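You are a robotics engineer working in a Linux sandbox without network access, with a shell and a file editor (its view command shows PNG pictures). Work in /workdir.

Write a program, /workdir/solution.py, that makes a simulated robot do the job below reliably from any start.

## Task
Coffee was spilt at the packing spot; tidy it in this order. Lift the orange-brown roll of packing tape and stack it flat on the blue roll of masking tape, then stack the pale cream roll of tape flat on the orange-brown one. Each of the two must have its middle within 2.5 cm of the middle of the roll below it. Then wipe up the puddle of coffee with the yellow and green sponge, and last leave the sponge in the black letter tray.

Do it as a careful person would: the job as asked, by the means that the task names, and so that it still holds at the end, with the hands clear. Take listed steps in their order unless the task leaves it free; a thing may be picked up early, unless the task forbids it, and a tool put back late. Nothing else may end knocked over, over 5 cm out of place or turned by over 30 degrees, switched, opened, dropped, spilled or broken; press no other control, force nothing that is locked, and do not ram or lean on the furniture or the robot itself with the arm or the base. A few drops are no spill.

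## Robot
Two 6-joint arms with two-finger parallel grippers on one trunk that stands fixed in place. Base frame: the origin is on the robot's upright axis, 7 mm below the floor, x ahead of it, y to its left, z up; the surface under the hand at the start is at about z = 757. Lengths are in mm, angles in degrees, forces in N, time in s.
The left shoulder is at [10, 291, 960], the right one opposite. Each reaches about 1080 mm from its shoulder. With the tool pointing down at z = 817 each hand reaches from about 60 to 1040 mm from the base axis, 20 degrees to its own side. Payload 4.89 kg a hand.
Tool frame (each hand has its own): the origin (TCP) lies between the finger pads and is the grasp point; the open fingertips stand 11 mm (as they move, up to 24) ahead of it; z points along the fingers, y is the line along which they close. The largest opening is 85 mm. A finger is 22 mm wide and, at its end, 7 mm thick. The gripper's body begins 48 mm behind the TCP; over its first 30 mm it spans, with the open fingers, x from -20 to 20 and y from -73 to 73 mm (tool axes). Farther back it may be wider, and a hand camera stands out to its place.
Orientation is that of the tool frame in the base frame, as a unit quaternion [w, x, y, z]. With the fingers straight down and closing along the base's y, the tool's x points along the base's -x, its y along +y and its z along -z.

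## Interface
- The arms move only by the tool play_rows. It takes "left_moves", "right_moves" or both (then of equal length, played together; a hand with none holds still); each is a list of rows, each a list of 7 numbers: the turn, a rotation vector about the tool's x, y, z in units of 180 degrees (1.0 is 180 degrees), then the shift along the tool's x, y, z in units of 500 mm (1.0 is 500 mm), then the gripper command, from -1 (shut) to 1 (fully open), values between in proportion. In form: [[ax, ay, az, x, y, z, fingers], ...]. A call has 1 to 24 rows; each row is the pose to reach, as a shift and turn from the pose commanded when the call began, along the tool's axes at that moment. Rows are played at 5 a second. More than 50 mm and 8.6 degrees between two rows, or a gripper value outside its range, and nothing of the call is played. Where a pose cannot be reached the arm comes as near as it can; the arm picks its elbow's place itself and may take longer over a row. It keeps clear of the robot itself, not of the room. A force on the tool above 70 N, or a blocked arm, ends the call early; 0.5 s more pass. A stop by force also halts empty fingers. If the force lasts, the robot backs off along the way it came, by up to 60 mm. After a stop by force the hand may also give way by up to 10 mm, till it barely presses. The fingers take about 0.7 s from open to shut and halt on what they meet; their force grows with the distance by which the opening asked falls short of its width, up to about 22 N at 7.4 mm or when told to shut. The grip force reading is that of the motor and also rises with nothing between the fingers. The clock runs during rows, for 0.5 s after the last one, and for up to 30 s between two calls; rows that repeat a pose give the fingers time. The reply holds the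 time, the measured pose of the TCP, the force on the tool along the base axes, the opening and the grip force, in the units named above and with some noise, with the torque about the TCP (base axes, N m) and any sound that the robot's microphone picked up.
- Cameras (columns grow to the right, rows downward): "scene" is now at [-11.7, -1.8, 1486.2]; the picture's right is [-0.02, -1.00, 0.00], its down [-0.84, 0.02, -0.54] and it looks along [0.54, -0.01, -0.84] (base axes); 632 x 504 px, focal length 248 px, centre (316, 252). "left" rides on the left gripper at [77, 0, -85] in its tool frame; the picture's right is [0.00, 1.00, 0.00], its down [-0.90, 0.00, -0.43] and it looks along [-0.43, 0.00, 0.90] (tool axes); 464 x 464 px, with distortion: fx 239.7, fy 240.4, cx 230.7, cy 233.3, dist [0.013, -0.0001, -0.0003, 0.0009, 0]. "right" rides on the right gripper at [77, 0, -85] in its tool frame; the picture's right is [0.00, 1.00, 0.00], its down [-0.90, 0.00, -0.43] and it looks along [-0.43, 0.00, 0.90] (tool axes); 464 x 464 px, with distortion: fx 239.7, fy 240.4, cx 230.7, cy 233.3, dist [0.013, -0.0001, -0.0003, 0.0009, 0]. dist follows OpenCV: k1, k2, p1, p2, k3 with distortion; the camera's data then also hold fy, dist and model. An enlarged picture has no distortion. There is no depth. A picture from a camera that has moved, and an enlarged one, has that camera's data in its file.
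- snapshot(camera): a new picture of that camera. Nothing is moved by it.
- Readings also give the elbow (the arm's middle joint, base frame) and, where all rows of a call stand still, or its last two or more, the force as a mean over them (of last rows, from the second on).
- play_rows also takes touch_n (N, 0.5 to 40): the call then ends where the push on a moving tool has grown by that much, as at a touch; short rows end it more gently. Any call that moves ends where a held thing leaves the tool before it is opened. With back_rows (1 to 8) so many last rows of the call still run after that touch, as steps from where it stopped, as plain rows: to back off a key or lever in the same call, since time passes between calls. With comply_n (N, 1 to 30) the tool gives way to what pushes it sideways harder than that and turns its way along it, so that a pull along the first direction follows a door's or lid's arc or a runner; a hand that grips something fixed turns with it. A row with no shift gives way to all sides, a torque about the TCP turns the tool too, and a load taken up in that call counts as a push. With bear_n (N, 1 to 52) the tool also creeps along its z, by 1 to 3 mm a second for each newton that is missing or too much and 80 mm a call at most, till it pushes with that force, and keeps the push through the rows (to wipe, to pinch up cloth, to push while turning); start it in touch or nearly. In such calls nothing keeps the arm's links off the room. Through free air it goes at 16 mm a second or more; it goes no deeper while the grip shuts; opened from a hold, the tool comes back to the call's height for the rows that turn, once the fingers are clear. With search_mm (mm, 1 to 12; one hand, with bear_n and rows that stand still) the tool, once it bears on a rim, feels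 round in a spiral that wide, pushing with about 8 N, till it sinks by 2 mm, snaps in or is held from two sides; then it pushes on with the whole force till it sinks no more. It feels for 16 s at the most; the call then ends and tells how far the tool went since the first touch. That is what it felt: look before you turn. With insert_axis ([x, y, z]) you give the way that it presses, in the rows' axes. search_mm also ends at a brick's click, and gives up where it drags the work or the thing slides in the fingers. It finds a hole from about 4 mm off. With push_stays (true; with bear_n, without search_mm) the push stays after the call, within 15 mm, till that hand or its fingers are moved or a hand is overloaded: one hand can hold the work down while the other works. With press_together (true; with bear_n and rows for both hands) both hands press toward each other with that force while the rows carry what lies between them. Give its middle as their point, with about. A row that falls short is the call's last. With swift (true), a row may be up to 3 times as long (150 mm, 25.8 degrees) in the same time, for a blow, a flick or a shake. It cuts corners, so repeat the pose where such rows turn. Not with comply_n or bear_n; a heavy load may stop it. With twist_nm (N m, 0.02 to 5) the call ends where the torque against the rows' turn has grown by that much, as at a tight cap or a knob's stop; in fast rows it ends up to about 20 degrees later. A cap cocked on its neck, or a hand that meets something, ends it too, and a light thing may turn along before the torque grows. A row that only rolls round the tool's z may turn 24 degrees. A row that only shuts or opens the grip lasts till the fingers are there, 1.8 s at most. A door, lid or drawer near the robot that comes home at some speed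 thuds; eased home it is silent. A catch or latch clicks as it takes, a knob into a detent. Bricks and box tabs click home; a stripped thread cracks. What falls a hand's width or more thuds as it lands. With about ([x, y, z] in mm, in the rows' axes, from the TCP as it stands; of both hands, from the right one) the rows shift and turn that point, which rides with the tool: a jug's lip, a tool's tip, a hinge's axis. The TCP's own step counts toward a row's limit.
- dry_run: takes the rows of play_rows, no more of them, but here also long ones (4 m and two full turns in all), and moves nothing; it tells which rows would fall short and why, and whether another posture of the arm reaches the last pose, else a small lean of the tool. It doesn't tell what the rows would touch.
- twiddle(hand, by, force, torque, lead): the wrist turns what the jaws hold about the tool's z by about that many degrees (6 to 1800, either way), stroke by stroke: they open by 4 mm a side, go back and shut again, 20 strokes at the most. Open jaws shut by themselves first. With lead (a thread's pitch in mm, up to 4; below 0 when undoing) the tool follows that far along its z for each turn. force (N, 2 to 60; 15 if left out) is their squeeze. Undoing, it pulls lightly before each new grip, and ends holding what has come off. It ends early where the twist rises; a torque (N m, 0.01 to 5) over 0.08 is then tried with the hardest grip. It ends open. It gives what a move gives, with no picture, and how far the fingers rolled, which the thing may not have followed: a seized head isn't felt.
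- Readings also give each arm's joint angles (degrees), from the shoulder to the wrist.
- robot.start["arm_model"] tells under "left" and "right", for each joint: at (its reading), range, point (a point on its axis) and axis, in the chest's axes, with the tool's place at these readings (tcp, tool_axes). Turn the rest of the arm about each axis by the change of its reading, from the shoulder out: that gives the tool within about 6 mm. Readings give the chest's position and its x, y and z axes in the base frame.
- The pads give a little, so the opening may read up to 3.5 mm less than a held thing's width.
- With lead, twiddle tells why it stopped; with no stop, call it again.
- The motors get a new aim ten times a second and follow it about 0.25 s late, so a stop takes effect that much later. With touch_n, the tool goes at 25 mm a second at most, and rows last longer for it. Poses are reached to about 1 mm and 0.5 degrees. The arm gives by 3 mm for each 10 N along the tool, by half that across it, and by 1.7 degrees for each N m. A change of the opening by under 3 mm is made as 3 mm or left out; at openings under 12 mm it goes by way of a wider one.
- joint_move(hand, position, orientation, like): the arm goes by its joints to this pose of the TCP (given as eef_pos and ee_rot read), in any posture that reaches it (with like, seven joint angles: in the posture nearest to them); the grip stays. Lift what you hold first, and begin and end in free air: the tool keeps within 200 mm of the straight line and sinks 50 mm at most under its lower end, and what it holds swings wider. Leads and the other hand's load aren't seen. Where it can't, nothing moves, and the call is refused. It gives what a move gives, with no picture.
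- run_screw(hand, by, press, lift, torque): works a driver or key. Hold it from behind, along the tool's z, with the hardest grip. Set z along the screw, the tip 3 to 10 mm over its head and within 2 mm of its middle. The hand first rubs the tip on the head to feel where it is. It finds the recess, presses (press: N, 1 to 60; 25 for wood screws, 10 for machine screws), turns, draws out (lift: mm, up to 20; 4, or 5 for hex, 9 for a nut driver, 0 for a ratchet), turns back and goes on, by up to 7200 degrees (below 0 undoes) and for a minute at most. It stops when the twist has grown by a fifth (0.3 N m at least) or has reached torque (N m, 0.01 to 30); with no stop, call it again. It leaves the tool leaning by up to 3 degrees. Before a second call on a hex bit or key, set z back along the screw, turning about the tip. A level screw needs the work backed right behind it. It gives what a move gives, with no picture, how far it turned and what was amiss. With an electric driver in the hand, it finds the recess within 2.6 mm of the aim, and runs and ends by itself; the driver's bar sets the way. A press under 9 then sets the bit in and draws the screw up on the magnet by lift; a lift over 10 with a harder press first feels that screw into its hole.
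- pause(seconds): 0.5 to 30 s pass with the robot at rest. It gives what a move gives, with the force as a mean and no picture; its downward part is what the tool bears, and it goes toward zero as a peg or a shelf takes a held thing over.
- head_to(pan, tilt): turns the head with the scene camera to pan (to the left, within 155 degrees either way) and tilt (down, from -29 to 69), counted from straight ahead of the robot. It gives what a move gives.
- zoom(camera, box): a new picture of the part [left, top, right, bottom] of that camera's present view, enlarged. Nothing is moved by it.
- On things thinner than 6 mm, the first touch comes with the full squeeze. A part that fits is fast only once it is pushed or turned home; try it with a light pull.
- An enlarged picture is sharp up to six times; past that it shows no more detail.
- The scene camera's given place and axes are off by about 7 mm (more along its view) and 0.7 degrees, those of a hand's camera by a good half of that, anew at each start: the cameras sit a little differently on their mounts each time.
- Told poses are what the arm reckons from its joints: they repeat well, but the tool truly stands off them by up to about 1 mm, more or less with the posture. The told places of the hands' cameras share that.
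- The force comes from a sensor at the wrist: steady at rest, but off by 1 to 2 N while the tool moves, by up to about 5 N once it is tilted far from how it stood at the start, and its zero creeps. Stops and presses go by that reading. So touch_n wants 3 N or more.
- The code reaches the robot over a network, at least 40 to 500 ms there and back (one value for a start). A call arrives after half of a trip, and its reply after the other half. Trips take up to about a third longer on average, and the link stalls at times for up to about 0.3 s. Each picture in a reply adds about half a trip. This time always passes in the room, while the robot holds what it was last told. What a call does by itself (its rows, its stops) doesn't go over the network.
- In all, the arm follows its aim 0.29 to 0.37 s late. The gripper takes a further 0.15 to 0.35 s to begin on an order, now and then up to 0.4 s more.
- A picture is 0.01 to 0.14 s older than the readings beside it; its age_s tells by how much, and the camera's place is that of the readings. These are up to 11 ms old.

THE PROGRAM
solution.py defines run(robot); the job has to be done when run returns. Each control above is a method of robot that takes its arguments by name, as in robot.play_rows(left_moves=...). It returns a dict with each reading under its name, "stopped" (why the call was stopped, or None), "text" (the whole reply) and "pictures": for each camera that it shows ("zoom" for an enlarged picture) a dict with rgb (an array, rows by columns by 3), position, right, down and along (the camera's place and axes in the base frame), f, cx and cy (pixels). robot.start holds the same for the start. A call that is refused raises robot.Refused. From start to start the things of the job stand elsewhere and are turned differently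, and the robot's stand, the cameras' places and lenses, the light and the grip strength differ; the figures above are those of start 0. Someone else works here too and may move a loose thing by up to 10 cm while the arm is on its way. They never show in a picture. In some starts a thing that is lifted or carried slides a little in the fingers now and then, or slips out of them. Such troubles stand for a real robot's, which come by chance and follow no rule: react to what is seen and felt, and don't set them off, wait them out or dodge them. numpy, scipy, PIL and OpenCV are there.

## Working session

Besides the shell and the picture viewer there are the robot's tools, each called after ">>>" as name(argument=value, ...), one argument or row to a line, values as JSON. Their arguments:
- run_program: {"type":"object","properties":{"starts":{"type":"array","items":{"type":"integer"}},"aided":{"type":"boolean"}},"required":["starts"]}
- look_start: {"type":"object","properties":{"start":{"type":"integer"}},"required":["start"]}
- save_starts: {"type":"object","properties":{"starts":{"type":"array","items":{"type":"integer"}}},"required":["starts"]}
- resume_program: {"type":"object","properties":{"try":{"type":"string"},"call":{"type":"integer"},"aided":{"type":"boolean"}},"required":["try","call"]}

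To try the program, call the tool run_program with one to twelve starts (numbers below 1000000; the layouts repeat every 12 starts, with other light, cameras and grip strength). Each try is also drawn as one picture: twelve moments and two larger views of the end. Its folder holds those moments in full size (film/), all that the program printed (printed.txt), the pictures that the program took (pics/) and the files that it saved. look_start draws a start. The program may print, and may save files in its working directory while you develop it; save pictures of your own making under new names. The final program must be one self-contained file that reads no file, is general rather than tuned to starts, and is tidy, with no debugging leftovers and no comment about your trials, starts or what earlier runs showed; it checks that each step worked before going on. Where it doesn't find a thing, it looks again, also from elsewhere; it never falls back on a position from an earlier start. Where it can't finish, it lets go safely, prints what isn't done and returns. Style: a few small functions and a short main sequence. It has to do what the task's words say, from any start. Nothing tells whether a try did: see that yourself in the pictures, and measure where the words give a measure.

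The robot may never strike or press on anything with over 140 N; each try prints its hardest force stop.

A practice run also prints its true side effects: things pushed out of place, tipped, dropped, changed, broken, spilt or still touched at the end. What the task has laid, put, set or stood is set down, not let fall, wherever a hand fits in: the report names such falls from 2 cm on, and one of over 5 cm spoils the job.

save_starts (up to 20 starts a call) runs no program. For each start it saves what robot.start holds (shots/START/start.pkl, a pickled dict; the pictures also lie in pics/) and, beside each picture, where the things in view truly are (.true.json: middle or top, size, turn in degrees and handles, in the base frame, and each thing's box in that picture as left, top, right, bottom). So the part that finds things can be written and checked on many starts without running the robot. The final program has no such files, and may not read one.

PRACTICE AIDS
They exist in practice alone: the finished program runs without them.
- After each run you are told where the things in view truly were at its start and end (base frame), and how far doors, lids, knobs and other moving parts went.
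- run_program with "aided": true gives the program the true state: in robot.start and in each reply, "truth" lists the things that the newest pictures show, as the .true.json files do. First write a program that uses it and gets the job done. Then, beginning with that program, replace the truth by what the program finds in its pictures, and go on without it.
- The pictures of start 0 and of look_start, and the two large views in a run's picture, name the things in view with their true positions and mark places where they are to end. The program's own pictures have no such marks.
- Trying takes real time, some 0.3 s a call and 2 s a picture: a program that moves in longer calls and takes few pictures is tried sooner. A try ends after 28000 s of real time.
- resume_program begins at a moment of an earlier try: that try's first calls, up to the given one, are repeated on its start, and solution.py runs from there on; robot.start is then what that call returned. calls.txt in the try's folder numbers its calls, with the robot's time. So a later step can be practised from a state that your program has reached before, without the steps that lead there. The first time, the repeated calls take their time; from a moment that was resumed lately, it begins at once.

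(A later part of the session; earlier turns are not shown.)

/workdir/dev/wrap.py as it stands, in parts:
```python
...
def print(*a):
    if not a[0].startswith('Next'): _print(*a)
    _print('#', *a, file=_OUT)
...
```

```bash
cd /workdir; cat dev/sol.py
```

```text
"""Stack two rolls of tape on a third, wipe up the coffee and leave the sponge in the tray.

The right hand does the work. Between the steps, and at the end, the head camera checks all of
them in order, and the first one that does not hold is done next.
Lengths are in mm, angles in degrees, places in the base frame. The pose of a thing is
[x, y, z of the middle of its top, tilt about x, tilt about y, yaw].
"""
from collections import namedtuple
from contextlib import suppress
from functools import partial
from itertools import chain, dropwhile

import cv2
import numpy as np
from scipy.spatial.distance import cdist
from scipy.spatial.transform import Rotation

Thing = namedtuple("Thing", "name colour half height")  # half: radius, or half the sides
BLUE = Thing("blue roll", "blue", 55.5, 25)
ORANGE = Thing("orange-brown roll", "orange", 52, 48)
CREAM = Thing("cream roll", "cream", 52, 48)
SPONGE = Thing("sponge", "yellow or green", (47, 32), 32)
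TRAY = Thing("letter tray", "black", (127, 172), 65)
TIER = {BLUE: 25, ORANGE: 73, CREAM: 121}    # tops of the stacked rolls over the table
BORE, WALL = 37.6, 44.5                      # from a roll's axis to its wall, and to the wall's middle
TIP = 24                                     # shut fingertips ahead of the TCP
SAFE = 175                                   # TCP height over the table that clears the whole stack
WORK_AREA, WORK_SIZE = np.array([720.0, 0.0, 757.0]), (280, 600)
REACH_CENTRE, REACH = (60, -420), 885        # of the right hand pointing down
PARK = {"left": (420, 560, 1080), "right": (450, -540, 1050)}
ATTEMPTS = 16
UP = np.array([0.0, 0.0, 1.0])
CIRCLE = np.array([[np.cos(a), np.sin(a), 0] for a in np.radians(np.arange(0, 360, 10))])
SQUARE = CIRCLE / np.abs(CIRCLE).max(1, keepdims=True)


class Trouble(Exception):
    """A step did not work and has to be begun again."""


# ---------------------------------------------------------------- geometry

def turned(yaw):
    return Rotation.from_rotvec(np.multiply.outer(yaw, UP), degrees=True)


def down(yaw):
    """Tool pointing down. At yaw 0 its camera is toward the robot and its y to the left."""
    return turned(yaw) * Rotation.from_euler("y", 180, degrees=True)


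def wrist_angles(rot):
    """Yaw and two leans of the tool. Blending these never turns the wrist through its stop."""
    return (rot * down(0).inv()).as_euler("zyx", degrees=True)


def tilt_of(pose):
    return Rotation.from_rotvec(pose[..., 3:] * [1, 1, 0], degrees=True)


def bearing(vector):
    return np.degrees(np.arctan2(vector[1], vector[0]))


def apart(a, b):
    """Distance as seen from above."""
    return np.linalg.norm(a[..., :2] - b[:2], axis=-1)


def at_height(place, z):
    return np.array([place[0], place[1], z], float)


def grid(centre, reach, step):
    x, y = np.meshgrid(*(np.arange(-r, r + 1, step) for r in np.broadcast_to(reach, 2)))
    return np.dstack([x, y, 0 * x]) + centre[:3]


# ---------------------------------------------------------------- seeing

def ramp(value, none, full):
    return np.clip((value - none) / (full - none), 0, 1)


def table_colour(rgb):
    """The commonest tint among the brighter pixels: the table's, whatever the camera's cast."""
    pixels = rgb[::4, ::4].reshape(-1, 3) + 0.5
    pixels = pixels[pixels.sum(1) > 0.7 * np.percentile(pixels.sum(1), 75)]
    tints = np.diff(np.log(pixels))
    alike = cdist(tints[::50], tints) < 0.05
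    return np.median(pixels[alike[alike.sum(1).argmax()]], axis=0)


def colour_maps(rgb):
    """How well each pixel fits each colour, judged against the grey of the table."""
    rgb = cv2.GaussianBlur(rgb.astype(np.float32), (0, 0), 0.8)
    rgb = 0.97 * rgb / table_colour(rgb) + 0.03
    light, red, warm = rgb.mean(2), rgb[..., 0] - rgb[..., 1], rgb[..., 1] - rgb[..., 2]
    lit = np.clip(2 * light, 0.4, 1)
    maps = {
        "orange": ramp(red / lit, 0.10, 0.17),
        "cream": ramp(warm, 0.06, 0.12) * ramp(red, 0.16, 0.11) * ramp(light, 0.7, 0.95),
        "blue": ramp(-warm / lit, 0.12, 0.25) * ramp((red - warm) / light, 0.12, 0.22),
        "yellow or green": ramp((warm - red) / light, 0.16, 0.28) * ramp(warm, 0.01, 0.05),
        "coffee": ramp((red + warm) / light, 0.15, 0.35) * ramp(2 * red - warm, 0, 0.03),
        "black": ramp(light, 0.75, 0.5),
    }
    return {**maps, "bare": 1 - np.maximum.reduce(list(maps.values())), "shade": np.log(rgb)}


class View:
    """A picture whose colours are looked up by places in the room."""

    def __init__(self, picture, error=0):
        self.camera, self.maps = picture, colour_maps(picture["rgb"])
        self.eye = np.array(picture["position"]) - error

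    def pixels(self, points):
        cam = self.camera
        x, y, z = ((points - self.eye) @ cam[axis] for axis in ("right", "down", "along"))
        x, y = x / np.maximum(z, 1), y / np.maximum(z, 1)
        bulge = 1 + cam.get("dist", [0])[0] * (x * x + y * y)
        return np.float32([cam["cx"] + cam["f"] * x * bulge,
                           cam["cy"] + cam.get("fy", cam["f"]) * y * bulge])

    def sample(self, colour, points):
        return cv2.remap(self.maps[colour], *self.pixels(points), cv2.INTER_LINEAR)


def ring_score(view, roll, poses, gap):
    """For each pose, how well the picture shows the roll's top: its colour and both its edges."""
    spokes = CIRCLE @ tilt_of(poses).inv().as_matrix()

    def on(colour, radius):
        return view.sample(colour, poses[:, None, :3] + radius * spokes)

    inner = np.maximum((on("shade", BORE + gap) - on("shade", BORE - gap)).max(2), 0)
    outer = np.abs(on("shade", roll.half + gap) - on("shade", roll.half - gap)).max(2)
    edges = inner / (inner + 0.3) + outer / (outer + 0.3)
    ring = on(roll.colour, WALL + 2) * (1 - on(roll.colour, BORE - 6))
    return (ring * (0.3 + 0.6 * edges)).mean(1)


def outline_score(view, thing, poses, gap):
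    """For each pose, how much of the thing's outline shows: near edges of its foot, far ones of its top."""
    is_box, axes = thing not in TIER, turned(poses[:, 5]).inv().as_matrix()
    spokes = (SQUARE * [*thing.half, 0] if is_box else CIRCLE * thing.half) @ axes
    outward = (np.trunc(SQUARE) if is_box else CIRCLE) @ axes * gap * np.max(thing.half) / 33
    top, foot = (poses[:, None, :3] + spokes - drop * UP for drop in (0, thing.height))
    near, open_side = ((view.eye - top) * outward).sum(2) > 0, (SQUARE[:, 1] == -1) & (thing is TRAY)
    edge = np.where((near | open_side)[..., None], foot, top)
    inside, outside = (view.sample(thing.colour, points) for points in (edge - outward, edge + outward))
    filled = view.sample(thing.colour, foot - 0.3 * spokes).mean(1) if is_box else 1
    return (inside * (1 - outside)).mean(1) * filled ** 2


def refine(score, pose, spread):
    """Climb to the best pose nearby (cross-entropy method); rows of spread span the search."""
    rng = np.random.default_rng(0)
    for _ in range(8):
        poses = pose + rng.normal(size=(400, len(spread))) @ spread
        best = poses[np.argsort(-score(poses))[:30]]
        pose, spread = best.mean(0), (best - pose) / np.sqrt(len(best))
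    return pose


def find(view, thing, near, reach, free=False, covered=False, least=0.3):
    """The thing's pose within reach of a place, or None. With free, height and tilt are fitted too."""
    score = partial(ring_score if thing in TIER and not covered else outline_score, view, thing, gap=3)
    places = grid(near, reach, 20 if thing is TRAY else 5)
    probes = [spoke * 0.85 * np.min(thing.half) - drop * UP for spoke in CIRCLE[::3] for drop in (0, thing.height)]
    places = places[np.mean([view.sample(thing.colour, places + probe) for probe in probes], axis=0) > 0.15]
    if not len(places):
        return None
    yaws = [0] if thing in TIER else range(-180, 180, 10)
    tries = [np.c_[places, np.tile([0, 0, yaw], (len(places), 1))] for yaw in yaws]
    pose = np.vstack(tries)[np.argmax([score(poses) for poses in tries])]
    ray = (pose[:3] - view.eye) / np.linalg.norm(pose[:3] - view.eye)
    spread = np.vstack([np.diag([5, 5, 0, 0, 0, 5]), [*ray * 10 * free, 0, 0, 0]])
    pose = refine(score, pose, spread)
    if free:
        spread = np.vstack([spread, np.diag([0, 0, 0, 8, 8, 0])])
        pose = max(pose, refine(score, pose, spread), key=lambda p: score(p[None])[0])
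    pose = refine(partial(score, gap=1.3), pose, spread / 3)
    return pose if score(pose[None], gap=2)[0] > least else None


# ---------------------------------------------------------------- the robot

class Arm:
    """Moves one arm to poses in the base frame and keeps its last readings."""

    def __init__(self, robot, side):
        self.robot, self.side, self.opening = robot, side, 85
        self.note(robot.start)

    def note(self, reply):
        self.pos = np.array(reply[f"{self.side}_eef_pos"], float)
        self.rot = Rotation.from_quat(np.roll(reply[f"{self.side}_ee_rot"], -1))
        self.width = reply[f"{self.side}_width"]
        self.grips = self.width > 8 and reply[f"{self.side}_grip_force"] > 1.5

    def play(self, poses, **options):
        """Go through the poses. Returns whether a touch that was asked for ended the move."""
        for first in range(0, len(poses), 23):
            back = self.rot.inv()
            rows = [np.r_[(back * rot).as_rotvec() / np.pi, back.apply(pos - self.pos) / 500,
                          self.opening / 42.5 - 1].tolist() for pos, rot in poses[max(first - 1, 0):first + 23]]
            reply = self.robot.play_rows(**{f"{self.side}_moves": rows}, **options)
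            self.note(reply)
            if reply["stopped"] and "as much as was asked" in reply["stopped"]:
                return True
            if reply["stopped"]:
                raise Trouble(reply["stopped"])
        return False

    def move(self, *places, rot=None, step=35, **options):
        """Go straight from place to place, turning to rot on the first leg."""
        pos, angles, poses = self.pos, wrist_angles(self.rot), []
        for place in places:
            way, turn = place - pos, wrist_angles(self.rot if rot is None else rot) - angles
            count = int(max(np.linalg.norm(way) / step, np.abs(turn).sum() / 7.5)) + 1
            poses += [(pos + way * part, Rotation.from_euler("zyx", angles + turn * part, degrees=True) * down(0))
                      for part in [*np.arange(1, count + 1) / count, 1]]
            pos, angles = pos + way, angles + turn
        return self.play(poses, **options)

    def travel(self, place, rot, over, via=()):
        """Go up, across at no less than the height over, and down."""
        if self.pos[2] < over - 5:
            self.move(at_height(self.pos, over))
        self.move(*(at_height(corner, max(place[2], over)) for corner in [*via, place]), place, rot=rot)

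    def feel(self, place):
        """Creep toward a place. Returns whether something was touched on the way."""
        return self.move(place, step=3, touch_n=4.5)

    def grip(self, opening):
        self.opening = opening
        self.play([(self.pos, self.rot)] * 2)


class Cell:
    """The robot at its table, and what it has learnt about both."""

    def __init__(self, robot):
        self.robot, self.arm = robot, Arm(robot, "right")
        self.table = WORK_AREA[2]
        self.hand_error, self.scene_error = np.zeros(3), np.zeros(3)
        self.stack = None                # where the blue roll lies
        self.spill = None                # middle and radius of the puddle as first seen
        self.coffee = None               # places that were wet at the last look
        self.held = None
        self.homes = {}                  # thing: pose of the tool where it was first taken
        self.left_at = {}                # thing: its top where it was set down
        robot.head_to(pan=0, tilt=48)
        self.whole_scene = View(robot.snapshot(camera="scene")["pictures"]["scene"])

    def go(self, place, rot):
        self.arm.travel(place, rot, self.table + SAFE)

    def park(self):
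        if self.held:
            self.let_go()
        self.go(PARK["right"], down(0))

    def tier(self, roll):
        """Where the top of a roll belongs in the stack."""
        return at_height(self.stack, self.table + TIER[roll])

    def scene_view(self, place=WORK_AREA, reach=880):
        """The head camera's picture, enlarged to the surroundings of a place."""
        whole = self.whole_scene
        size = np.array(whole.camera["rgb"].shape[1::-1])
        half = size * min(whole.camera["f"] * reach / np.linalg.norm(place[:3] - whole.eye) / size[0], 0.5)
        middle = np.clip(whole.pixels(place[:3]), half, size - half)
        reply = self.robot.zoom(camera="scene", box=[int(v) for v in (*(middle - half), *(middle + half))])
        return View(reply["pictures"]["zoom"], self.scene_error)

    def hand_view(self):
        return View(self.robot.snapshot(camera="right")["pictures"]["right"], self.arm.rot.apply(self.hand_error))

    def view_from_above(self, place, yaw=-90):
        self.go(at_height(place, max(place[2] + 90, self.table + SAFE)) - down(yaw).apply([70, 0, 0]), down(yaw))
        return self.hand_view()

    def overviews(self, sought):
        """Pictures of the work area, from ever other places, for as long as something is sought."""
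        yield self.scene_view()
        self.park()
        yield self.scene_view()
        for y in (-400, -150, 100):
            self.go((660, y, self.table + 330), down(0))
            yield self.hand_view()
        raise Trouble(f"the {sought} is not to be seen")

    def sightings(self, thing):
        for view in self.overviews(thing.name):
            pose = find(view, thing, at_height(WORK_AREA, self.table + thing.height), WORK_SIZE)
            if pose is not None:
                yield pose

    def locate(self, thing):
        """Search for a thing and measure it from above. Returns its pose and that picture."""
        for pose in chain([self.left_at[thing]] if thing in self.left_at else [], self.sightings(thing)):
            for _ in range(3):
                guess, view = pose, self.view_from_above(pose)
                pose = find(view, thing, guess, 140, free=thing in TIER, least=0.45)
                if pose is None:
                    break
                if apart(pose, guess) < 35:
                    return pose, view

    def pick(self, thing, pose, grasp, rot, opening, squeeze):
        """Take a thing at the grasp point, if a last look shows it still at its pose."""
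        arm = self.arm
        arm.opening = opening
        self.go(grasp - rot.apply([0, 0, 50]), rot)
        now = find(self.hand_view(), thing, pose, 20, free=thing in TIER)
        if now is None or apart(now, pose) > 7:
            raise Trouble(f"the {thing.name} is no longer where it was")
        if arm.move(grasp, rot=rot, step=5, touch_n=6) or np.linalg.norm(arm.pos - grasp) > 5:
            raise Trouble(f"the fingers did not get round the {thing.name}")
        arm.grip(squeeze)
        if not arm.grips:
            raise Trouble(f"the fingers missed the {thing.name}")
        self.held = thing
        self.homes.setdefault(thing, (grasp, rot))
        self.left_at.pop(thing, None)

    def set_down(self, place):
        """Lower the held thing till it rests, which it should with the TCP about at the place."""
        touched = self.arm.grips and self.arm.feel(place - 12 * UP)
        if not self.arm.grips:
            raise Trouble(f"the {self.held.name} has slipped out")
        if not touched or self.arm.pos[2] > place[2] + 28:
            raise Trouble(f"the {self.held.name} did not come to rest where it should")

    def release(self):
        """Open the fingers and draw them straight back."""
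        self.held = None
        self.arm.grip(min(85, self.arm.width + 28))
        self.arm.move(self.arm.pos - self.arm.rot.apply([0, 0, 55]), step=20)

    def let_go(self):
        """Free the hand: what it still holds is set down where it first lay."""
        with suppress(Trouble, self.robot.Refused):
            if self.held and self.arm.grips:
                place, rot = self.homes[self.held]
                self.arm.travel(place + 35 * UP, rot, self.table + SAFE + 15)
                self.set_down(place)
        with suppress(Trouble, self.robot.Refused):
            self.release()


# ---------------------------------------------------------------- getting ready

def feel_table(cell, view, beside):
    """The table's height, by a light touch on the barest spot that the view shows beside a place."""
    places = grid(beside, 240, 4)
    room = cv2.distanceTransform(np.uint8(view.sample("bare", places) > 0.5), cv2.DIST_L2, 3)
    behind = (places[..., 0] > beside[0]) & (apart(places, beside) < 160)
    bare = places[behind][room[behind].argmax()] + TIP * UP
    cell.arm.opening = 0
    cell.go(bare + 60 * UP, cell.arm.rot)
    if not cell.arm.feel(bare - 25 * UP) or cell.arm.pos[2] > bare[2] + 20:
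        raise Trouble("the table was not felt where it was seen")
    return cell.arm.pos[2] - TIP


def get_ready(cell):
    """Find the table, the blue roll and, from opposite views of one roll, both cameras' errors."""
    Arm(cell.robot, "left").move(PARK["left"], rot=down(0))
    cell.park()
    scene = cell.scene_view()
    roll, _ = cell.locate(ORANGE)
    views = [cell.view_from_above(roll, yaw) for yaw in (90, -90)]
    opposite, again = (find(view, ORANGE, roll, 40, free=True) for view in views)
    if opposite is None or again is None or apart(again, roll) > 4:
        raise Trouble(f"the views of the {ORANGE.name} do not agree")
    foot = (again + opposite)[:3] / 2 - ORANGE.height * UP
    cell.table = feel_table(cell, views[1], foot)
    cell.hand_error += down(-90).inv().apply(at_height(again[:3] - foot, foot[2] - cell.table))
    top = at_height(foot, cell.table + ORANGE.height)
    afar = find(scene, ORANGE, top, 60)
    if afar is not None:
        cell.scene_error += afar[:3] - top
    cell.park()
    cell.stack = next(cell.sightings(BLUE))


# ---------------------------------------------------------------- stacking

def find_in_stack(cell, view, roll):
    """A roll on its tier, as the head camera shows it. Of the lower two only a little may show."""
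    return find(view, roll, cell.tier(roll), 130 if roll is BLUE else 30,
                covered=roll is not CREAM, least=0.3 if roll is CREAM else 0.1)


def is_stacked(cell, roll, lower):
    view = cell.scene_view(cell.tier(lower), 300)
    below = find_in_stack(cell, view, lower)
    if below is None:
        return False
    if lower is BLUE:
        cell.stack = below
    above = find_in_stack(cell, view, roll)
    return above is not None and apart(below, above) < 16


def pick_roll(cell, roll):
    """Take a roll by its wall, where the outer finger has room; if it leans, on its high side."""
    pose, view = cell.locate(roll)
    tilt = tilt_of(pose * (np.hypot(*pose[3:5]) > 12))
    finger = np.array([[x, -y, 15] for x in (-18, 0, 18) for y in (62, 70, 78, 86)])

    def cost(yaw):
        places = pose[:3] + (tilt * down(yaw)).apply(finger)
        return abs(yaw + 60) / 500 - view.sample("bare", places[None]).mean() - places[:, 2].mean() / 100

    rot = tilt * down(min(range(-120, 121, 15), key=cost))
    cell.pick(roll, pose, pose[:3] + rot.apply([0, -WALL, 14]), rot, opening=46, squeeze=0)


def stack_roll(cell, roll, lower):
    """Set a roll on the middle of the lower one, and let go only if that one has stayed in place."""
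    if roll is ORANGE and CREAM in cell.left_at:
        pick_roll(cell, CREAM)
        cell.park()
    pick_roll(cell, roll)
    arm, rot = cell.arm, down(-90)
    grasp = rot.apply([0, -WALL, 14 - roll.height])
    height = cell.table + max(TIER[lower], CREAM.height) + grasp[2] + 35
    arm.travel(at_height(cell.stack, height) - rot.apply([65, 0, 0]), rot, max(height, arm.pos[2] + 35))
    before = find_in_stack(cell, cell.scene_view(cell.tier(lower), 300), lower)
    target = find(cell.hand_view(), lower, cell.tier(lower), 110)
    if before is None or target is None:
        raise Trouble(f"the {lower.name} is no longer where it was")
    arm.move(at_height(target[:3] + grasp, height), rot=rot, step=25)
    cell.set_down(target[:3] + grasp)
    after = find_in_stack(cell, cell.scene_view(cell.tier(lower), 300), lower)
    if after is None or apart(after, before) > 10:
        raise Trouble(f"the {lower.name} has moved")
    cell.scene_error += (before - target)[:3]
    cell.left_at[roll] = target[:3] + roll.height * UP
    cell.release()


# ---------------------------------------------------------------- wiping

def coffee_at(cell, view, places):
    """Which of the places on the table look wet with coffee. The stack is as brown, and is left out."""
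    outline = np.vstack([at_height(cell.stack, cell.table + z) + 64 * CIRCLE for z in (0, TIER[CREAM])])
    cv2.fillConvexPoly(view.maps["coffee"], cv2.convexHull(np.int32(view.pixels(outline).T)), 0)
    return cv2.blur(view.sample("coffee", places), (3, 3)) > 0.6


def find_spill(cell):
    """The middle and the radius of the broadest patch of coffee."""
    places = grid(at_height(WORK_AREA, cell.table), WORK_SIZE, 2)
    for view in cell.overviews("coffee"):
        wet = np.uint8(coffee_at(cell, view, places))
        from_edge = 2 * cv2.distanceTransform(wet, cv2.DIST_L2, 3)
        if from_edge.max() > 24:
            patches = cv2.connectedComponents(np.uint8(from_edge > 6))[1]
            patch = places[patches == patches.flat[from_edge.argmax()]]
            return patch.mean(0), apart(patch, patch.mean(0)).max()


def is_wiped(cell):
    """Whether less than two square centimetres of coffee are left on and around the spill."""
    middle, radius = cell.spill = cell.spill or find_spill(cell)
    places = grid(middle, 100, 2)
    wet = coffee_at(cell, cell.scene_view(middle, 300), places)
    cell.coffee = places[wet & (apart(places, middle) < radius + 30)]
    return len(cell.coffee) < 50


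def pick_sponge(cell):
    """Take the sponge across its width, with the camera turned away from the stack."""
    pose, _ = cell.locate(SPONGE)

    def cost(yaw):
        camera = pose[:3] + down(yaw).apply([77, 0, 0])
        return abs(yaw - 40) + 10 * max(0, 140 - apart(camera, cell.stack))

    yaw = min((y for y in pose[5] + 180 * np.arange(-2, 3) if -140 < y < 160), key=cost)
    cell.pick(SPONGE, pose, pose[:3] - 2 * UP, down(yaw), opening=85, squeeze=44)


def bring_sponge(cell, spot, rot):
    """Carry the sponge, passing in front of the stack, and rest it on a spot without letting go."""
    if not (cell.held and cell.arm.grips):
        pick_sponge(cell)
    place = spot + (SPONGE.height - 2) * UP
    corners = [(min(x, cell.stack[0] - 140), y) for x, y, _ in (cell.arm.pos, place)]
    cell.arm.travel(place + 40 * UP, rot, cell.table + 120, via=corners)
    cell.set_down(place)


def wipe_coffee(cell):
    """Rub over the spill and back, in overlapping lanes that stop short of the stack."""
    foot = at_height(cell.stack, cell.table)
    outward = bearing(cell.spill[0] - foot)
    along, across, _ = turned(-outward).apply(cell.coffee - foot).T
    keep_off = max(apart(cell.coffee, foot).min() - 10, BLUE.half + 5)
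    first, last = across.max() - 10, across.min() + 10
    corners = []
    for lane, side in enumerate(np.linspace(first, last, int(abs(first - last) / 28) + 2)):
        beside = np.clip(abs(side) - SPONGE.half[1], 0, keep_off)
        inner = max(along.min() - 15, np.sqrt(keep_off ** 2 - beside ** 2)) + SPONGE.half[0]
        ends = max(along.max() - 10, inner + 30), inner
        corners += [(end, side, 0) for end in ends[::(-1) ** lane]]
    path, rot = foot + turned(outward).apply(corners + corners[-2::-1]), down(outward % 360 - 180)
    bring_sponge(cell, path[0], rot)
    cell.arm.move(*(at_height(place, cell.arm.pos[2]) for place in path[1:]), rot=rot, step=14, bear_n=6)
    cell.arm.move(path[-1] + 120 * UP, step=25)


# ---------------------------------------------------------------- putting the sponge away

def is_stowed(cell):
    if cell.held:
        return False
    tray = next(cell.sightings(TRAY))
    sponge = find(cell.scene_view(tray, 400), SPONGE, at_height(tray, cell.table + SPONGE.height + 4), 150)
    return sponge is not None and all(abs(turned(-tray[5]).apply((sponge - tray)[:3])[:2]) + 30 < TRAY.half)


def stow_sponge(cell):
    """Lay the sponge as near to the middle of the tray as the hand reaches, leaning it out if need be."""
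    tray = next(cell.sightings(TRAY))
    spots = at_height(tray, cell.table + 4) + turned(tray[5]).apply(grid(0 * UP, (30, 80), 10).reshape(-1, 3))
    too_far = np.maximum(apart(spots, REACH_CENTRE) - REACH, 0)
    best = np.argmin(apart(spots, tray) + 10 * too_far)
    lean = turned(bearing(spots[best, :2] - REACH_CENTRE)).apply([0, -too_far[best] / 4, 0])
    bring_sponge(cell, spots[best], Rotation.from_rotvec(lean, degrees=True) * down(0))
    cell.left_at[SPONGE] = spots[best] + SPONGE.height * UP
    cell.release()


# ---------------------------------------------------------------- the job

Step = namedtuple("Step", "name do holds things")
STEPS = [Step("stack the orange-brown roll on the blue one", stack_roll, is_stacked, (ORANGE, BLUE)),
         Step("stack the cream roll on the orange-brown one", stack_roll, is_stacked, (CREAM, ORANGE)),
         Step("wipe up the coffee", wipe_coffee, is_wiped, ()),
         Step("leave the sponge in the tray", stow_sponge, is_stowed, ())]


def run(robot):
    cell, left = Cell(robot), STEPS
    for _ in range(ATTEMPTS):
        try:
            if cell.stack is None:
                get_ready(cell)
            if not cell.held:
                cell.park()
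            left = list(dropwhile(lambda step: step.holds(cell, *step.things), STEPS))
            if not left:
                print("All done.")
                return
            print(f"Next: {left[0].name}")
            left[0].do(cell, *left[0].things)
        except (Trouble, robot.Refused) as trouble:
            print(f"Setback: {trouble}")
            cell.let_go()
    cell.let_go()
    print("Not done: " + "; ".join(step.name for step in left))
```

```bash
cd /workdir; cat dev/wrap.py; echo ------; cat dev/faults.py; echo ------; cat dev/data.py; echo -----; cat dev/t8.py; echo ----; cat dev/t4.py; ls runs; ls dev
```

```text
# ======== development logging ========
import pickle as _pk, time as _time
_LOG = {'truth': None, 'pics': [], 'n': 0}
np.set_printoptions(precision=1, suppress=True, linewidth=200)
_NAMES = {'blue': 'masking tape', 'orange': 'roll of packing tape', 'cream': 'roll of packing tape', 'yellow or green': 'sponge', 'black': 'docket tray'}
_OUT = open('trace.txt', 'w', buffering=1)
_print = print
def print(*a):
    if not a[0].startswith('Next'): _print(*a)
    _print('#', *a, file=_OUT)
_find = find
def find(view, th, near, reach, free=False, covered=False, least=0.3):
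    pose = _find(view, th, near, reach, free, covered, -1); shape = 'ring' if th in TIER and not covered else 'outl'
    if pose is None:
        _print(f'   find {th.colour[:6]} {shape} None', file=_OUT); return None
    q = {"ring": ring_score, "outl": outline_score}[shape](view, th, pose[None], 2)[0]; err = ''
    c = [np.array(t['centre']) + [0, 0, th.height / 2] for t in (_LOG['truth'] or []) if t['name'] == _NAMES[th.colour]]
    if c: err = pose[:3] - min(c, key=lambda v: np.linalg.norm(v - pose[:3]))
    _print(f'   find {th.colour[:6]} {shape} {pose} q={q:.2f}/{least} f={view.camera["f"]:.0f} r={reach} err {err}', file=_OUT)
    return pose if q > least else None
_wiped = is_wiped
def _is_wiped(cell):
    r = _wiped(cell)
    _print('   dbg coffee', 4 * len(cell.coffee), *cell.spill, 'gap', len(cell.coffee) and round(apart(cell.coffee, cell.stack).min() - 56), file=_OUT)
    _print('   dbg calib', cell.table, cell.hand_error, cell.scene_error, file=_OUT)
    return r
STEPS[2] = STEPS[2]._replace(holds=_is_wiped)
class _Spy:
    def __init__(s, r): s.r, s.start, s.Refused = r, r.start, r.Refused
    def __getattr__(s, name):
        def call(**kw):
            r = getattr(s.r, name)(**kw); _LOG['n'] += 1
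            if r.get('pictures'):
                _LOG['truth'] = r.get('truth')
                _LOG['pics'].append((_LOG['n'], {k: {a: b for a, b in p.items() if a != 'rgb'} for k, p in r['pictures'].items()}, r.get('truth'), _LOG.get('tcp')))
                _print(_LOG['n'], name, kw.get('camera'), 'pic', len(_LOG['pics']) - 1, [(t['name'][:4], *map(int, t['centre']), t.get('tilt')) for t in r.get('truth') or [] if t['name'][:4] in ('roll', 'mask', 'spon')], file=_OUT)
            elif 'right_eef_pos' in r:
                _LOG['tcp'] = (r['right_eef_pos'], r['right_ee_rot'], r['right_width'])
                _print(_LOG['n'], name, {k: (len(v) if isinstance(v, list) else v) for k, v in kw.items()}, r['time_s'], r['right_eef_pos'], 'w', r['right_width'], 'g', r['right_grip_force'], 'F', r['right_wrist_force'], r['text'].split('head pan')[1].split('\n')[1:], file=_OUT)
            return r
        return call
_run = run
def run(robot):
    try:
        _run(_Spy(robot))
    finally:
        _pk.dump(_LOG['pics'], open('log.pkl', 'wb')); _print('cpu', round(_time.process_time()))
------


# ======== development: injected faults ========
_POS = [[531, -415, 1036], [605, -263, 1053], [494, -368, 991], [720, -333, 1000], [482, -351, 986], [693, -361, 1017], [578, -335, 997], [550, -250, 982], [594, -479, 987], [700, -376, 994], [631, -417, 1031], [546, -405, 1064]]
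_run2 = run
def run(robot):
    layout = int(np.argmin([np.linalg.norm(np.subtract(p, robot.start['right_eef_pos'])) for p in _POS]))
    kind, *args = _FAULTS.get(layout, ('none',)); print(f'fault {kind} {[getattr(a, "name", a) for a in args]}')
    state = {'n': 0}; init, travel, release = Cell.__init__, Arm.travel, Cell.release
    def _init(self, r): state['cell'] = self; init(self, r)
    Cell.__init__ = _init
    def _travel(self, place, rot, over, via=()):
        if state['cell'].held is args[0]:
            state['n'] += 1
            if state['n'] == args[1]:
                a, b = (np.array(via[0]), np.array(via[1])) if via else (self.pos[:2], place[:2])
                travel(self, at_height(a + (b - a) * args[2], over), rot, over, via[:1])
                was = self.opening; self.grip(self.width + 20); self.grip(was)
                if args[3]: raise Trouble('(injected drop)')
        travel(self, place, rot, over, via)
    def _release(self):
        if self.held is args[0] and not state['n']:
            state['n'] = 1; p = self.arm.pos; d = np.array([*args[1], 0.])
            self.arm.move(p + 6 * UP, p + 6 * UP + d, p + d + UP, step=10)
        release(self)
    if kind == 'drop': Arm.travel = _travel
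    if kind in ('shift', 'hidden'): Cell.release = _release
    if kind == 'hidden':
        def holds(cell, *a):
            if ORANGE in cell.left_at and CREAM not in cell.homes: return True
            return is_stacked(cell, *a)
        STEPS[0] = STEPS[0]._replace(holds=holds)
    if kind == 'reach': globals()['REACH'] = args[0]
    _run2(robot)
------
import pickle, glob, cv2, numpy as np, types, os
np.set_printoptions(precision=1,suppress=True,linewidth=200)
def load_sol(path='/workdir/dev/sol.py'):
    S=types.ModuleType('sol'); S.last=[]
    S.DEBUG=lambda *a: S.last.append(a)
    exec(compile(open(path).read(),path,'exec'),S.__dict__); return S
def pics(run):
    run=run if os.path.isdir(run) else '/workdir/runs/'+run
    L=pickle.load(open(run+'/log.pkl','rb'))
    fs=[f for f in sorted(glob.glob(run+'/pics/*.png')) if '/000_' not in f][-len(L):]
    out=[]
    for (n,p,T,*tcp),f in zip(L,fs):
        (cam,p),=p.items(); assert cam in os.path.basename(f),(cam,f)
        out.append((cam,dict(p,n=n,tcp=tcp[0] if tcp else None,rgb=cv2.imread(f)[...,::-1].copy()),T,f))
    return out
-----
import sys,re,time; sys.path.insert(0,'/workdir/dev')
from data import *; from multiprocessing import Pool; from t4 import calib
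S=load_sol()
def F(v,th,near,reach,free=False):
    p=S.find(v,th,near,reach,free,True,-1)
    if p is None: return None,0
    return p,S.outline_score(v,th,p[None],2)[0]
def job(r):
    c=calib(r); out=[]
    if not c: c=(759,np.zeros(3),np.array([3,-8,0.])) if '31' in r else None
    if not c: return out
    tr=open(r+'/trace.txt').read().split('\n')
    for i,(cam,p,T,f) in enumerate(pics(r)):
        k=[j for j,l in enumerate(tr) if f' pic {i} ' in l][0]; nxt=tr[k+1]
        if not T: continue
        sp=[t for t in T if t['name']=='sponge']; 
        if cam=='right':
            rot=S.Rotation.from_quat(np.roll(p['tcp'][1],-1)); v=S.View(p,rot.apply(c[1]))
            if ('find green' in nxt or 'find yellow' in nxt) and sp:
                top=S.at_height(sp[0]['centre'],c[0]+32); q,s=F(v,S.SPONGE,top+[7,-4,0],20 if p['tcp'][0][2]<c[0]+100 else 140)
                out.append(('sponge last' if p['tcp'][0][2]<c[0]+100 else 'sponge above',r[-11:],i,s,*(q-np.r_[top,0,0,0])[:2]))
        elif cam=='zoom':
            v=S.View(p,c[2])
            if p['f']<400 and sp and p['tcp'][0][1]<-500:
                z=36 if sp[0]['centre'][1]>200 else 32
                q,s=F(v,S.SPONGE,S.at_height(S.WORK_AREA,c[0]+z),S.WORK_SIZE); out.append((f'sponge scene {z}',r[-11:],i,s,*(q[:2]-sp[0]['centre'][:2])))
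                t=[t for t in T if 'tray' in t['name']][0]
                q,s=F(v,S.TRAY,S.at_height(S.WORK_AREA,c[0]+65),S.WORK_SIZE); out.append((f'tray',r[-11:],i,s,*(q[:2]-t['centre'][:2])))
            if p['f']>700 and ('007' in r or 'foot' in nxt):
                B=[np.array(t['centre'],float) for t in T if t['name']=='masking tape']
                R=[np.array(t['centre'],float) for t in T if t['name'].startswith('roll') and abs(t['centre'][2]-c[0]-49)<5]
                for th,t in((S.BLUE,B),(S.ORANGE,R)):
                    if t:
                        top=t[0]+[0,0,th.height/2]; q,s=F(v,th,top+[3,3,0],130 if th is S.BLUE else 30); out.append((f'foot {th.colour}',r[-11:],i,s,*(q[:2]-top[:2])))
    return out
if __name__=='__main__':
    O=sum(Pool(2).map(job,sorted(glob.glob('/workdir/runs/00[78]_*'))),[])
    for k in sorted({o[0] for o in O}):
        o=[x for x in O if x[0]==k]; a=np.array([x[3:] for x in o]); print(k,len(o),'q min/med',a[:,0].min().round(2),np.median(a[:,0]).round(2),'mean',a[:,1:].mean(0),'max',np.abs(a[:,1:]).max(0),[ (x[1],x[2],round(float(x[3]),2)) for x in sorted(o,key=lambda x:x[3])[:3]])
----
import sys,re; sys.path.insert(0,'/workdir/dev')
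from data import *; from multiprocessing import Pool
S=load_sol()
def calib(r):
    l=[l for l in open(r+'/trace.txt') if 'dbg calib' in l]
    if not l: return None
    v=list(map(float,re.findall(r'-?\d+\.?\d*',l[-1]))); return v[0],np.array(v[1:4]),np.array(v[4:7])
def job(r):
    c=calib(r); out=[]
    if not c: return out
    for i,(cam,p,T,f) in enumerate(pics(r)):
        if cam!='zoom' or not T: continue
        B=[np.array(t['centre'],float) for t in T if t['name']=='masking tape']
        R=[np.array(t['centre'],float) for t in T if t['name'].startswith('roll') and abs(t['centre'][2]-c[0]-49)<5]
        if not B or not R: continue
        v=S.View(p,-c[2]); s=f'{r[-11:]} {i} f{p["f"]:.0f} w{p["tcp"][2]:.0f}'
        for th,t in((S.BLUE,B[0]),(S.ORANGE,R[0])):
            top=t+[0,0,th.height/2]
            q=S.find(v,th,top,100,level=True,least=0,by=S.foot_score)
            s+=f' | {th.colour} {None if q is None else (q[:2]-top[:2])} q={S.last[-1][2] if S.last else 0:.2f}'
        out.append(s)
    return out
if __name__=='__main__':
    for o in Pool(4).map(job,sorted(glob.glob('/workdir/runs/00[67]_*'))):
        for s in o: print(s)
002_start0
003_start0
005_start0
005_start1
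005_start10
006_start10
006_start11
006_start12
006_start13
006_start2
006_start3
006_start4
006_start5
006_start6
006_start7
006_start8
006_start9
007_start11
007_start12
007_start14
007_start15
007_start16
007_start17
007_start18
007_start19
007_start20
007_start21
007_start7
007_start8
008_start15
008_start22
008_start23
008_start24
008_start25
008_start26
008_start28
008_start29
008_start30
008_start31
008_start32
008_start33
009_start3
010_start31
010_start34
010_start35
010_start36
010_start37
010_start38
010_start39
010_start40
010_start41
010_start42
010_start44
010_start45
colours.py
data.py
faults.py
held.py
lib0.py
mi.py
mont.py
sol.py
sol_v1.py
t1.py
t2.py
t3.py
t4.py
t5.py
t6.py
t7.py
t8.py
t9.py
tr.sh
vis.py
wrap.py
```

```bash
cd /workdir; cat shots/100/pics/000_scene.true.json | head -c 2500; echo; nproc; python -c "
import pickle
s=pickle.load(open('shots/100/start.pkl','rb')); print(s.keys()); print({k:v for k,v in s['pictures']['scene'].items() if k!='rgb'})"
```

```text
{"time_s": 0.0, "things": [{"name": "roll of packing tape", "centre": [651.0, -182.0, 775.0], "size": [105.0, 105.0, 48.0], "yaw": 104.0, "tilt": 0, "foot_top_z": [751.0, 799.0], "box": [366, 249, 395, 276]}, {"name": "masking tape", "centre": [849.0, -136.0, 764.0], "size": [112.0, 112.0, 25.0], "yaw": 108.0, "tilt": 0, "foot_top_z": [751.0, 776.0], "box": [353, 221, 379, 241]}, {"name": "roll of packing tape", "centre": [668.0, -6.0, 775.0], "size": [105.0, 105.0, 48.0], "yaw": -97.0, "tilt": 0, "foot_top_z": [751.0, 799.0], "box": [323, 243, 349, 270]}, {"name": "sponge", "centre": [617.0, -324.0, 767.0], "corners": [[669.0, -311.0, 754.0], [625.0, -271.0, 754.0], [564.0, -337.0, 768.0], [608.0, -377.0, 754.0]], "top_z": 783.0, "box": [403, 260, 434, 287]}, {"name": "docket tray",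 "centre": [629.0, 248.0, 784.0], "size": [255.0, 345.0, 65.0], "yaw": 2.0, "tilt": 0, "foot_top_z": [751.0, 816.0], "box": [218, 229, 317, 289]}, {"name": "docket", "centre": [684.0, -471.0, 751.0], "size": [127.0, 76.0, 0.0], "yaw": -84.0, "tilt": 0, "foot_top_z": [751.0, 752.0], "box": [432, 258, 471, 273]}, {"name": "10 by 8 by 4 cm soft parcel", "centre": [886.0, 195.0, 769.0], "size": [95.0, 76.0, 36.0], "yaw": -52.0, "tilt": 0, "foot_top_z": [751.0, 787.0], "box": [284, 214, 308, 229]}, {"name": "13 by 6 by 4 cm bundled parcel", "centre": [806.0, 344.0, 773.0], "size": [127.0, 56.0, 44.0], "yaw": -60.0, "tilt": 0, "foot_top_z": [751.0, 795.0], "box": [245, 220, 276, 238]}, {"name": "9 by 9 by 4 cm bundled parcel", "centre": [938.0, 115.0, 777.0], "size": [85.0, 92.0, 40.0], "yaw": -11.0, "tilt": 14, "foot_top_z": [745.0, 809.0], "box": [305, 208, 325, 223]}, {"name": "9 by 7 by 4 cm soft parcel", "centre": [965.0, 261.0, 784.0], "size": [87.0, 74.0, 36.0], "yaw": -20.0, "tilt": 18, "foot_top_z": [752.0, 817.0]}, {"name": "docket", "centre": [690.0, -630.0, 751.0], "size": [127.0, 76.0, 0.0], "yaw": -91.0, "tilt": 0, "foot_top_z": [751.0, 752.0], "box": [472, 259, 513, 276]}, {"name": "11 by 7 by 5 cm bundled parcel", "centre": [866.0, 413.0, 780.0], "size": [113.0, 66.0, 48.0], "yaw": -141.0, "tilt": 18, "foot_top_z": [746.0, 814.0], "box": [240, 209, 261, 227]}, {"name": "10 by 6 by 3 cm soft parcel", "centre": [966.0, 17.0, 765.0], "size": [104.0, 63.0, 28.0], "yaw": -22.0, "tilt": 0, "foot_top_z": [751.0, 779.0], "box": [325, 208, 344, 220]}, {"name": "15 by 10 by 3 cm soft parcel", "centre": [985.0, 189.0, 766.0], "size": [147.0, 104.0, 30.0], "yaw": -78.0, "tilt": 0
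2
dict_keys(['stopped', 'text', 'time_s', 'left_eef_pos', 'left_ee_rot', 'left_wrist_force', 'left_wrist_torque', 'left_width', 'left_grip_force', 'left_joint angles', 'left_elbow', 'right_eef_pos', 'right_ee_rot', 'right_wrist_force', 'right_wrist_torque', 'right_width', 'right_grip_force', 'right_joint angles', 'right_elbow', 'chest position', 'chest axes', 'head pan, tilt', 'pictures', 'arm_model'])
{'position': array([-1.1000e+00,  8.5000e+00,  1.5004e+03]), 'right': array([ 0.1005, -0.9949,  0.    ]), 'down': array([-0.7264, -0.0734, -0.6834]), 'along': array([ 0.6799,  0.0687, -0.7301]), 'f': 241.4, 'cx': 316.0, 'cy': 252.0, 'age_s': 0.038}
```

```bash
cd /workdir; time python dev/t8.py
```

```text
foot blue 240 q min/med 0.25 0.5 mean [-0.7 -0.2] max [5.  3.6] [('008_start31', 107, 0.25), ('008_start31', 32, 0.25), ('008_start31', 73, 0.25)]
foot orange 184 q min/med 0.42 0.47 mean [0.4 0.2] max [7.6 3.7] [('007_start21', 32, 0.42), ('008_start33', 25, 0.43), ('007_start21', 26, 0.43)]
sponge above 25 q min/med 1.0 1.0 mean [-0.3 -0.2] max [1.1 1.4] [('007_start11', 29, 1.0), ('007_start12', 28, 1.0), ('007_start14', 28, 1.0)]
sponge last 25 q min/med 1.0 1.0 mean [-0.2  0.7] max [2.4 2.3] [('007_start15', 36, 1.0), ('007_start11', 30, 1.0), ('008_start22', 26, 1.0)]
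sponge scene 32 132 q min/med 0.58 0.8 mean [ 0.4 -0.5] max [6.3 8.9] [('008_start25', 9, 0.58), ('008_start25', 1, 0.58), ('008_start25', 11, 0.58)]
sponge scene 36 23 q min/med 0.64 0.86 mean [0.3 3.5] max [13.3 17.5] [('007_start20', 36, 0.64), ('/007_start8', 36, 0.66), ('007_start16', 42, 0.73)]
tray 155 q min/med 0.38 0.72 mean [-1.7  2.7] max [17.2 30.2] [('008_start32', 15, 0.38), ('008_start32', 5, 0.39), ('/007_start8', 2, 0.4)]
real	1m6.618s
user	2m0.761s
sys	0m1.461s
```

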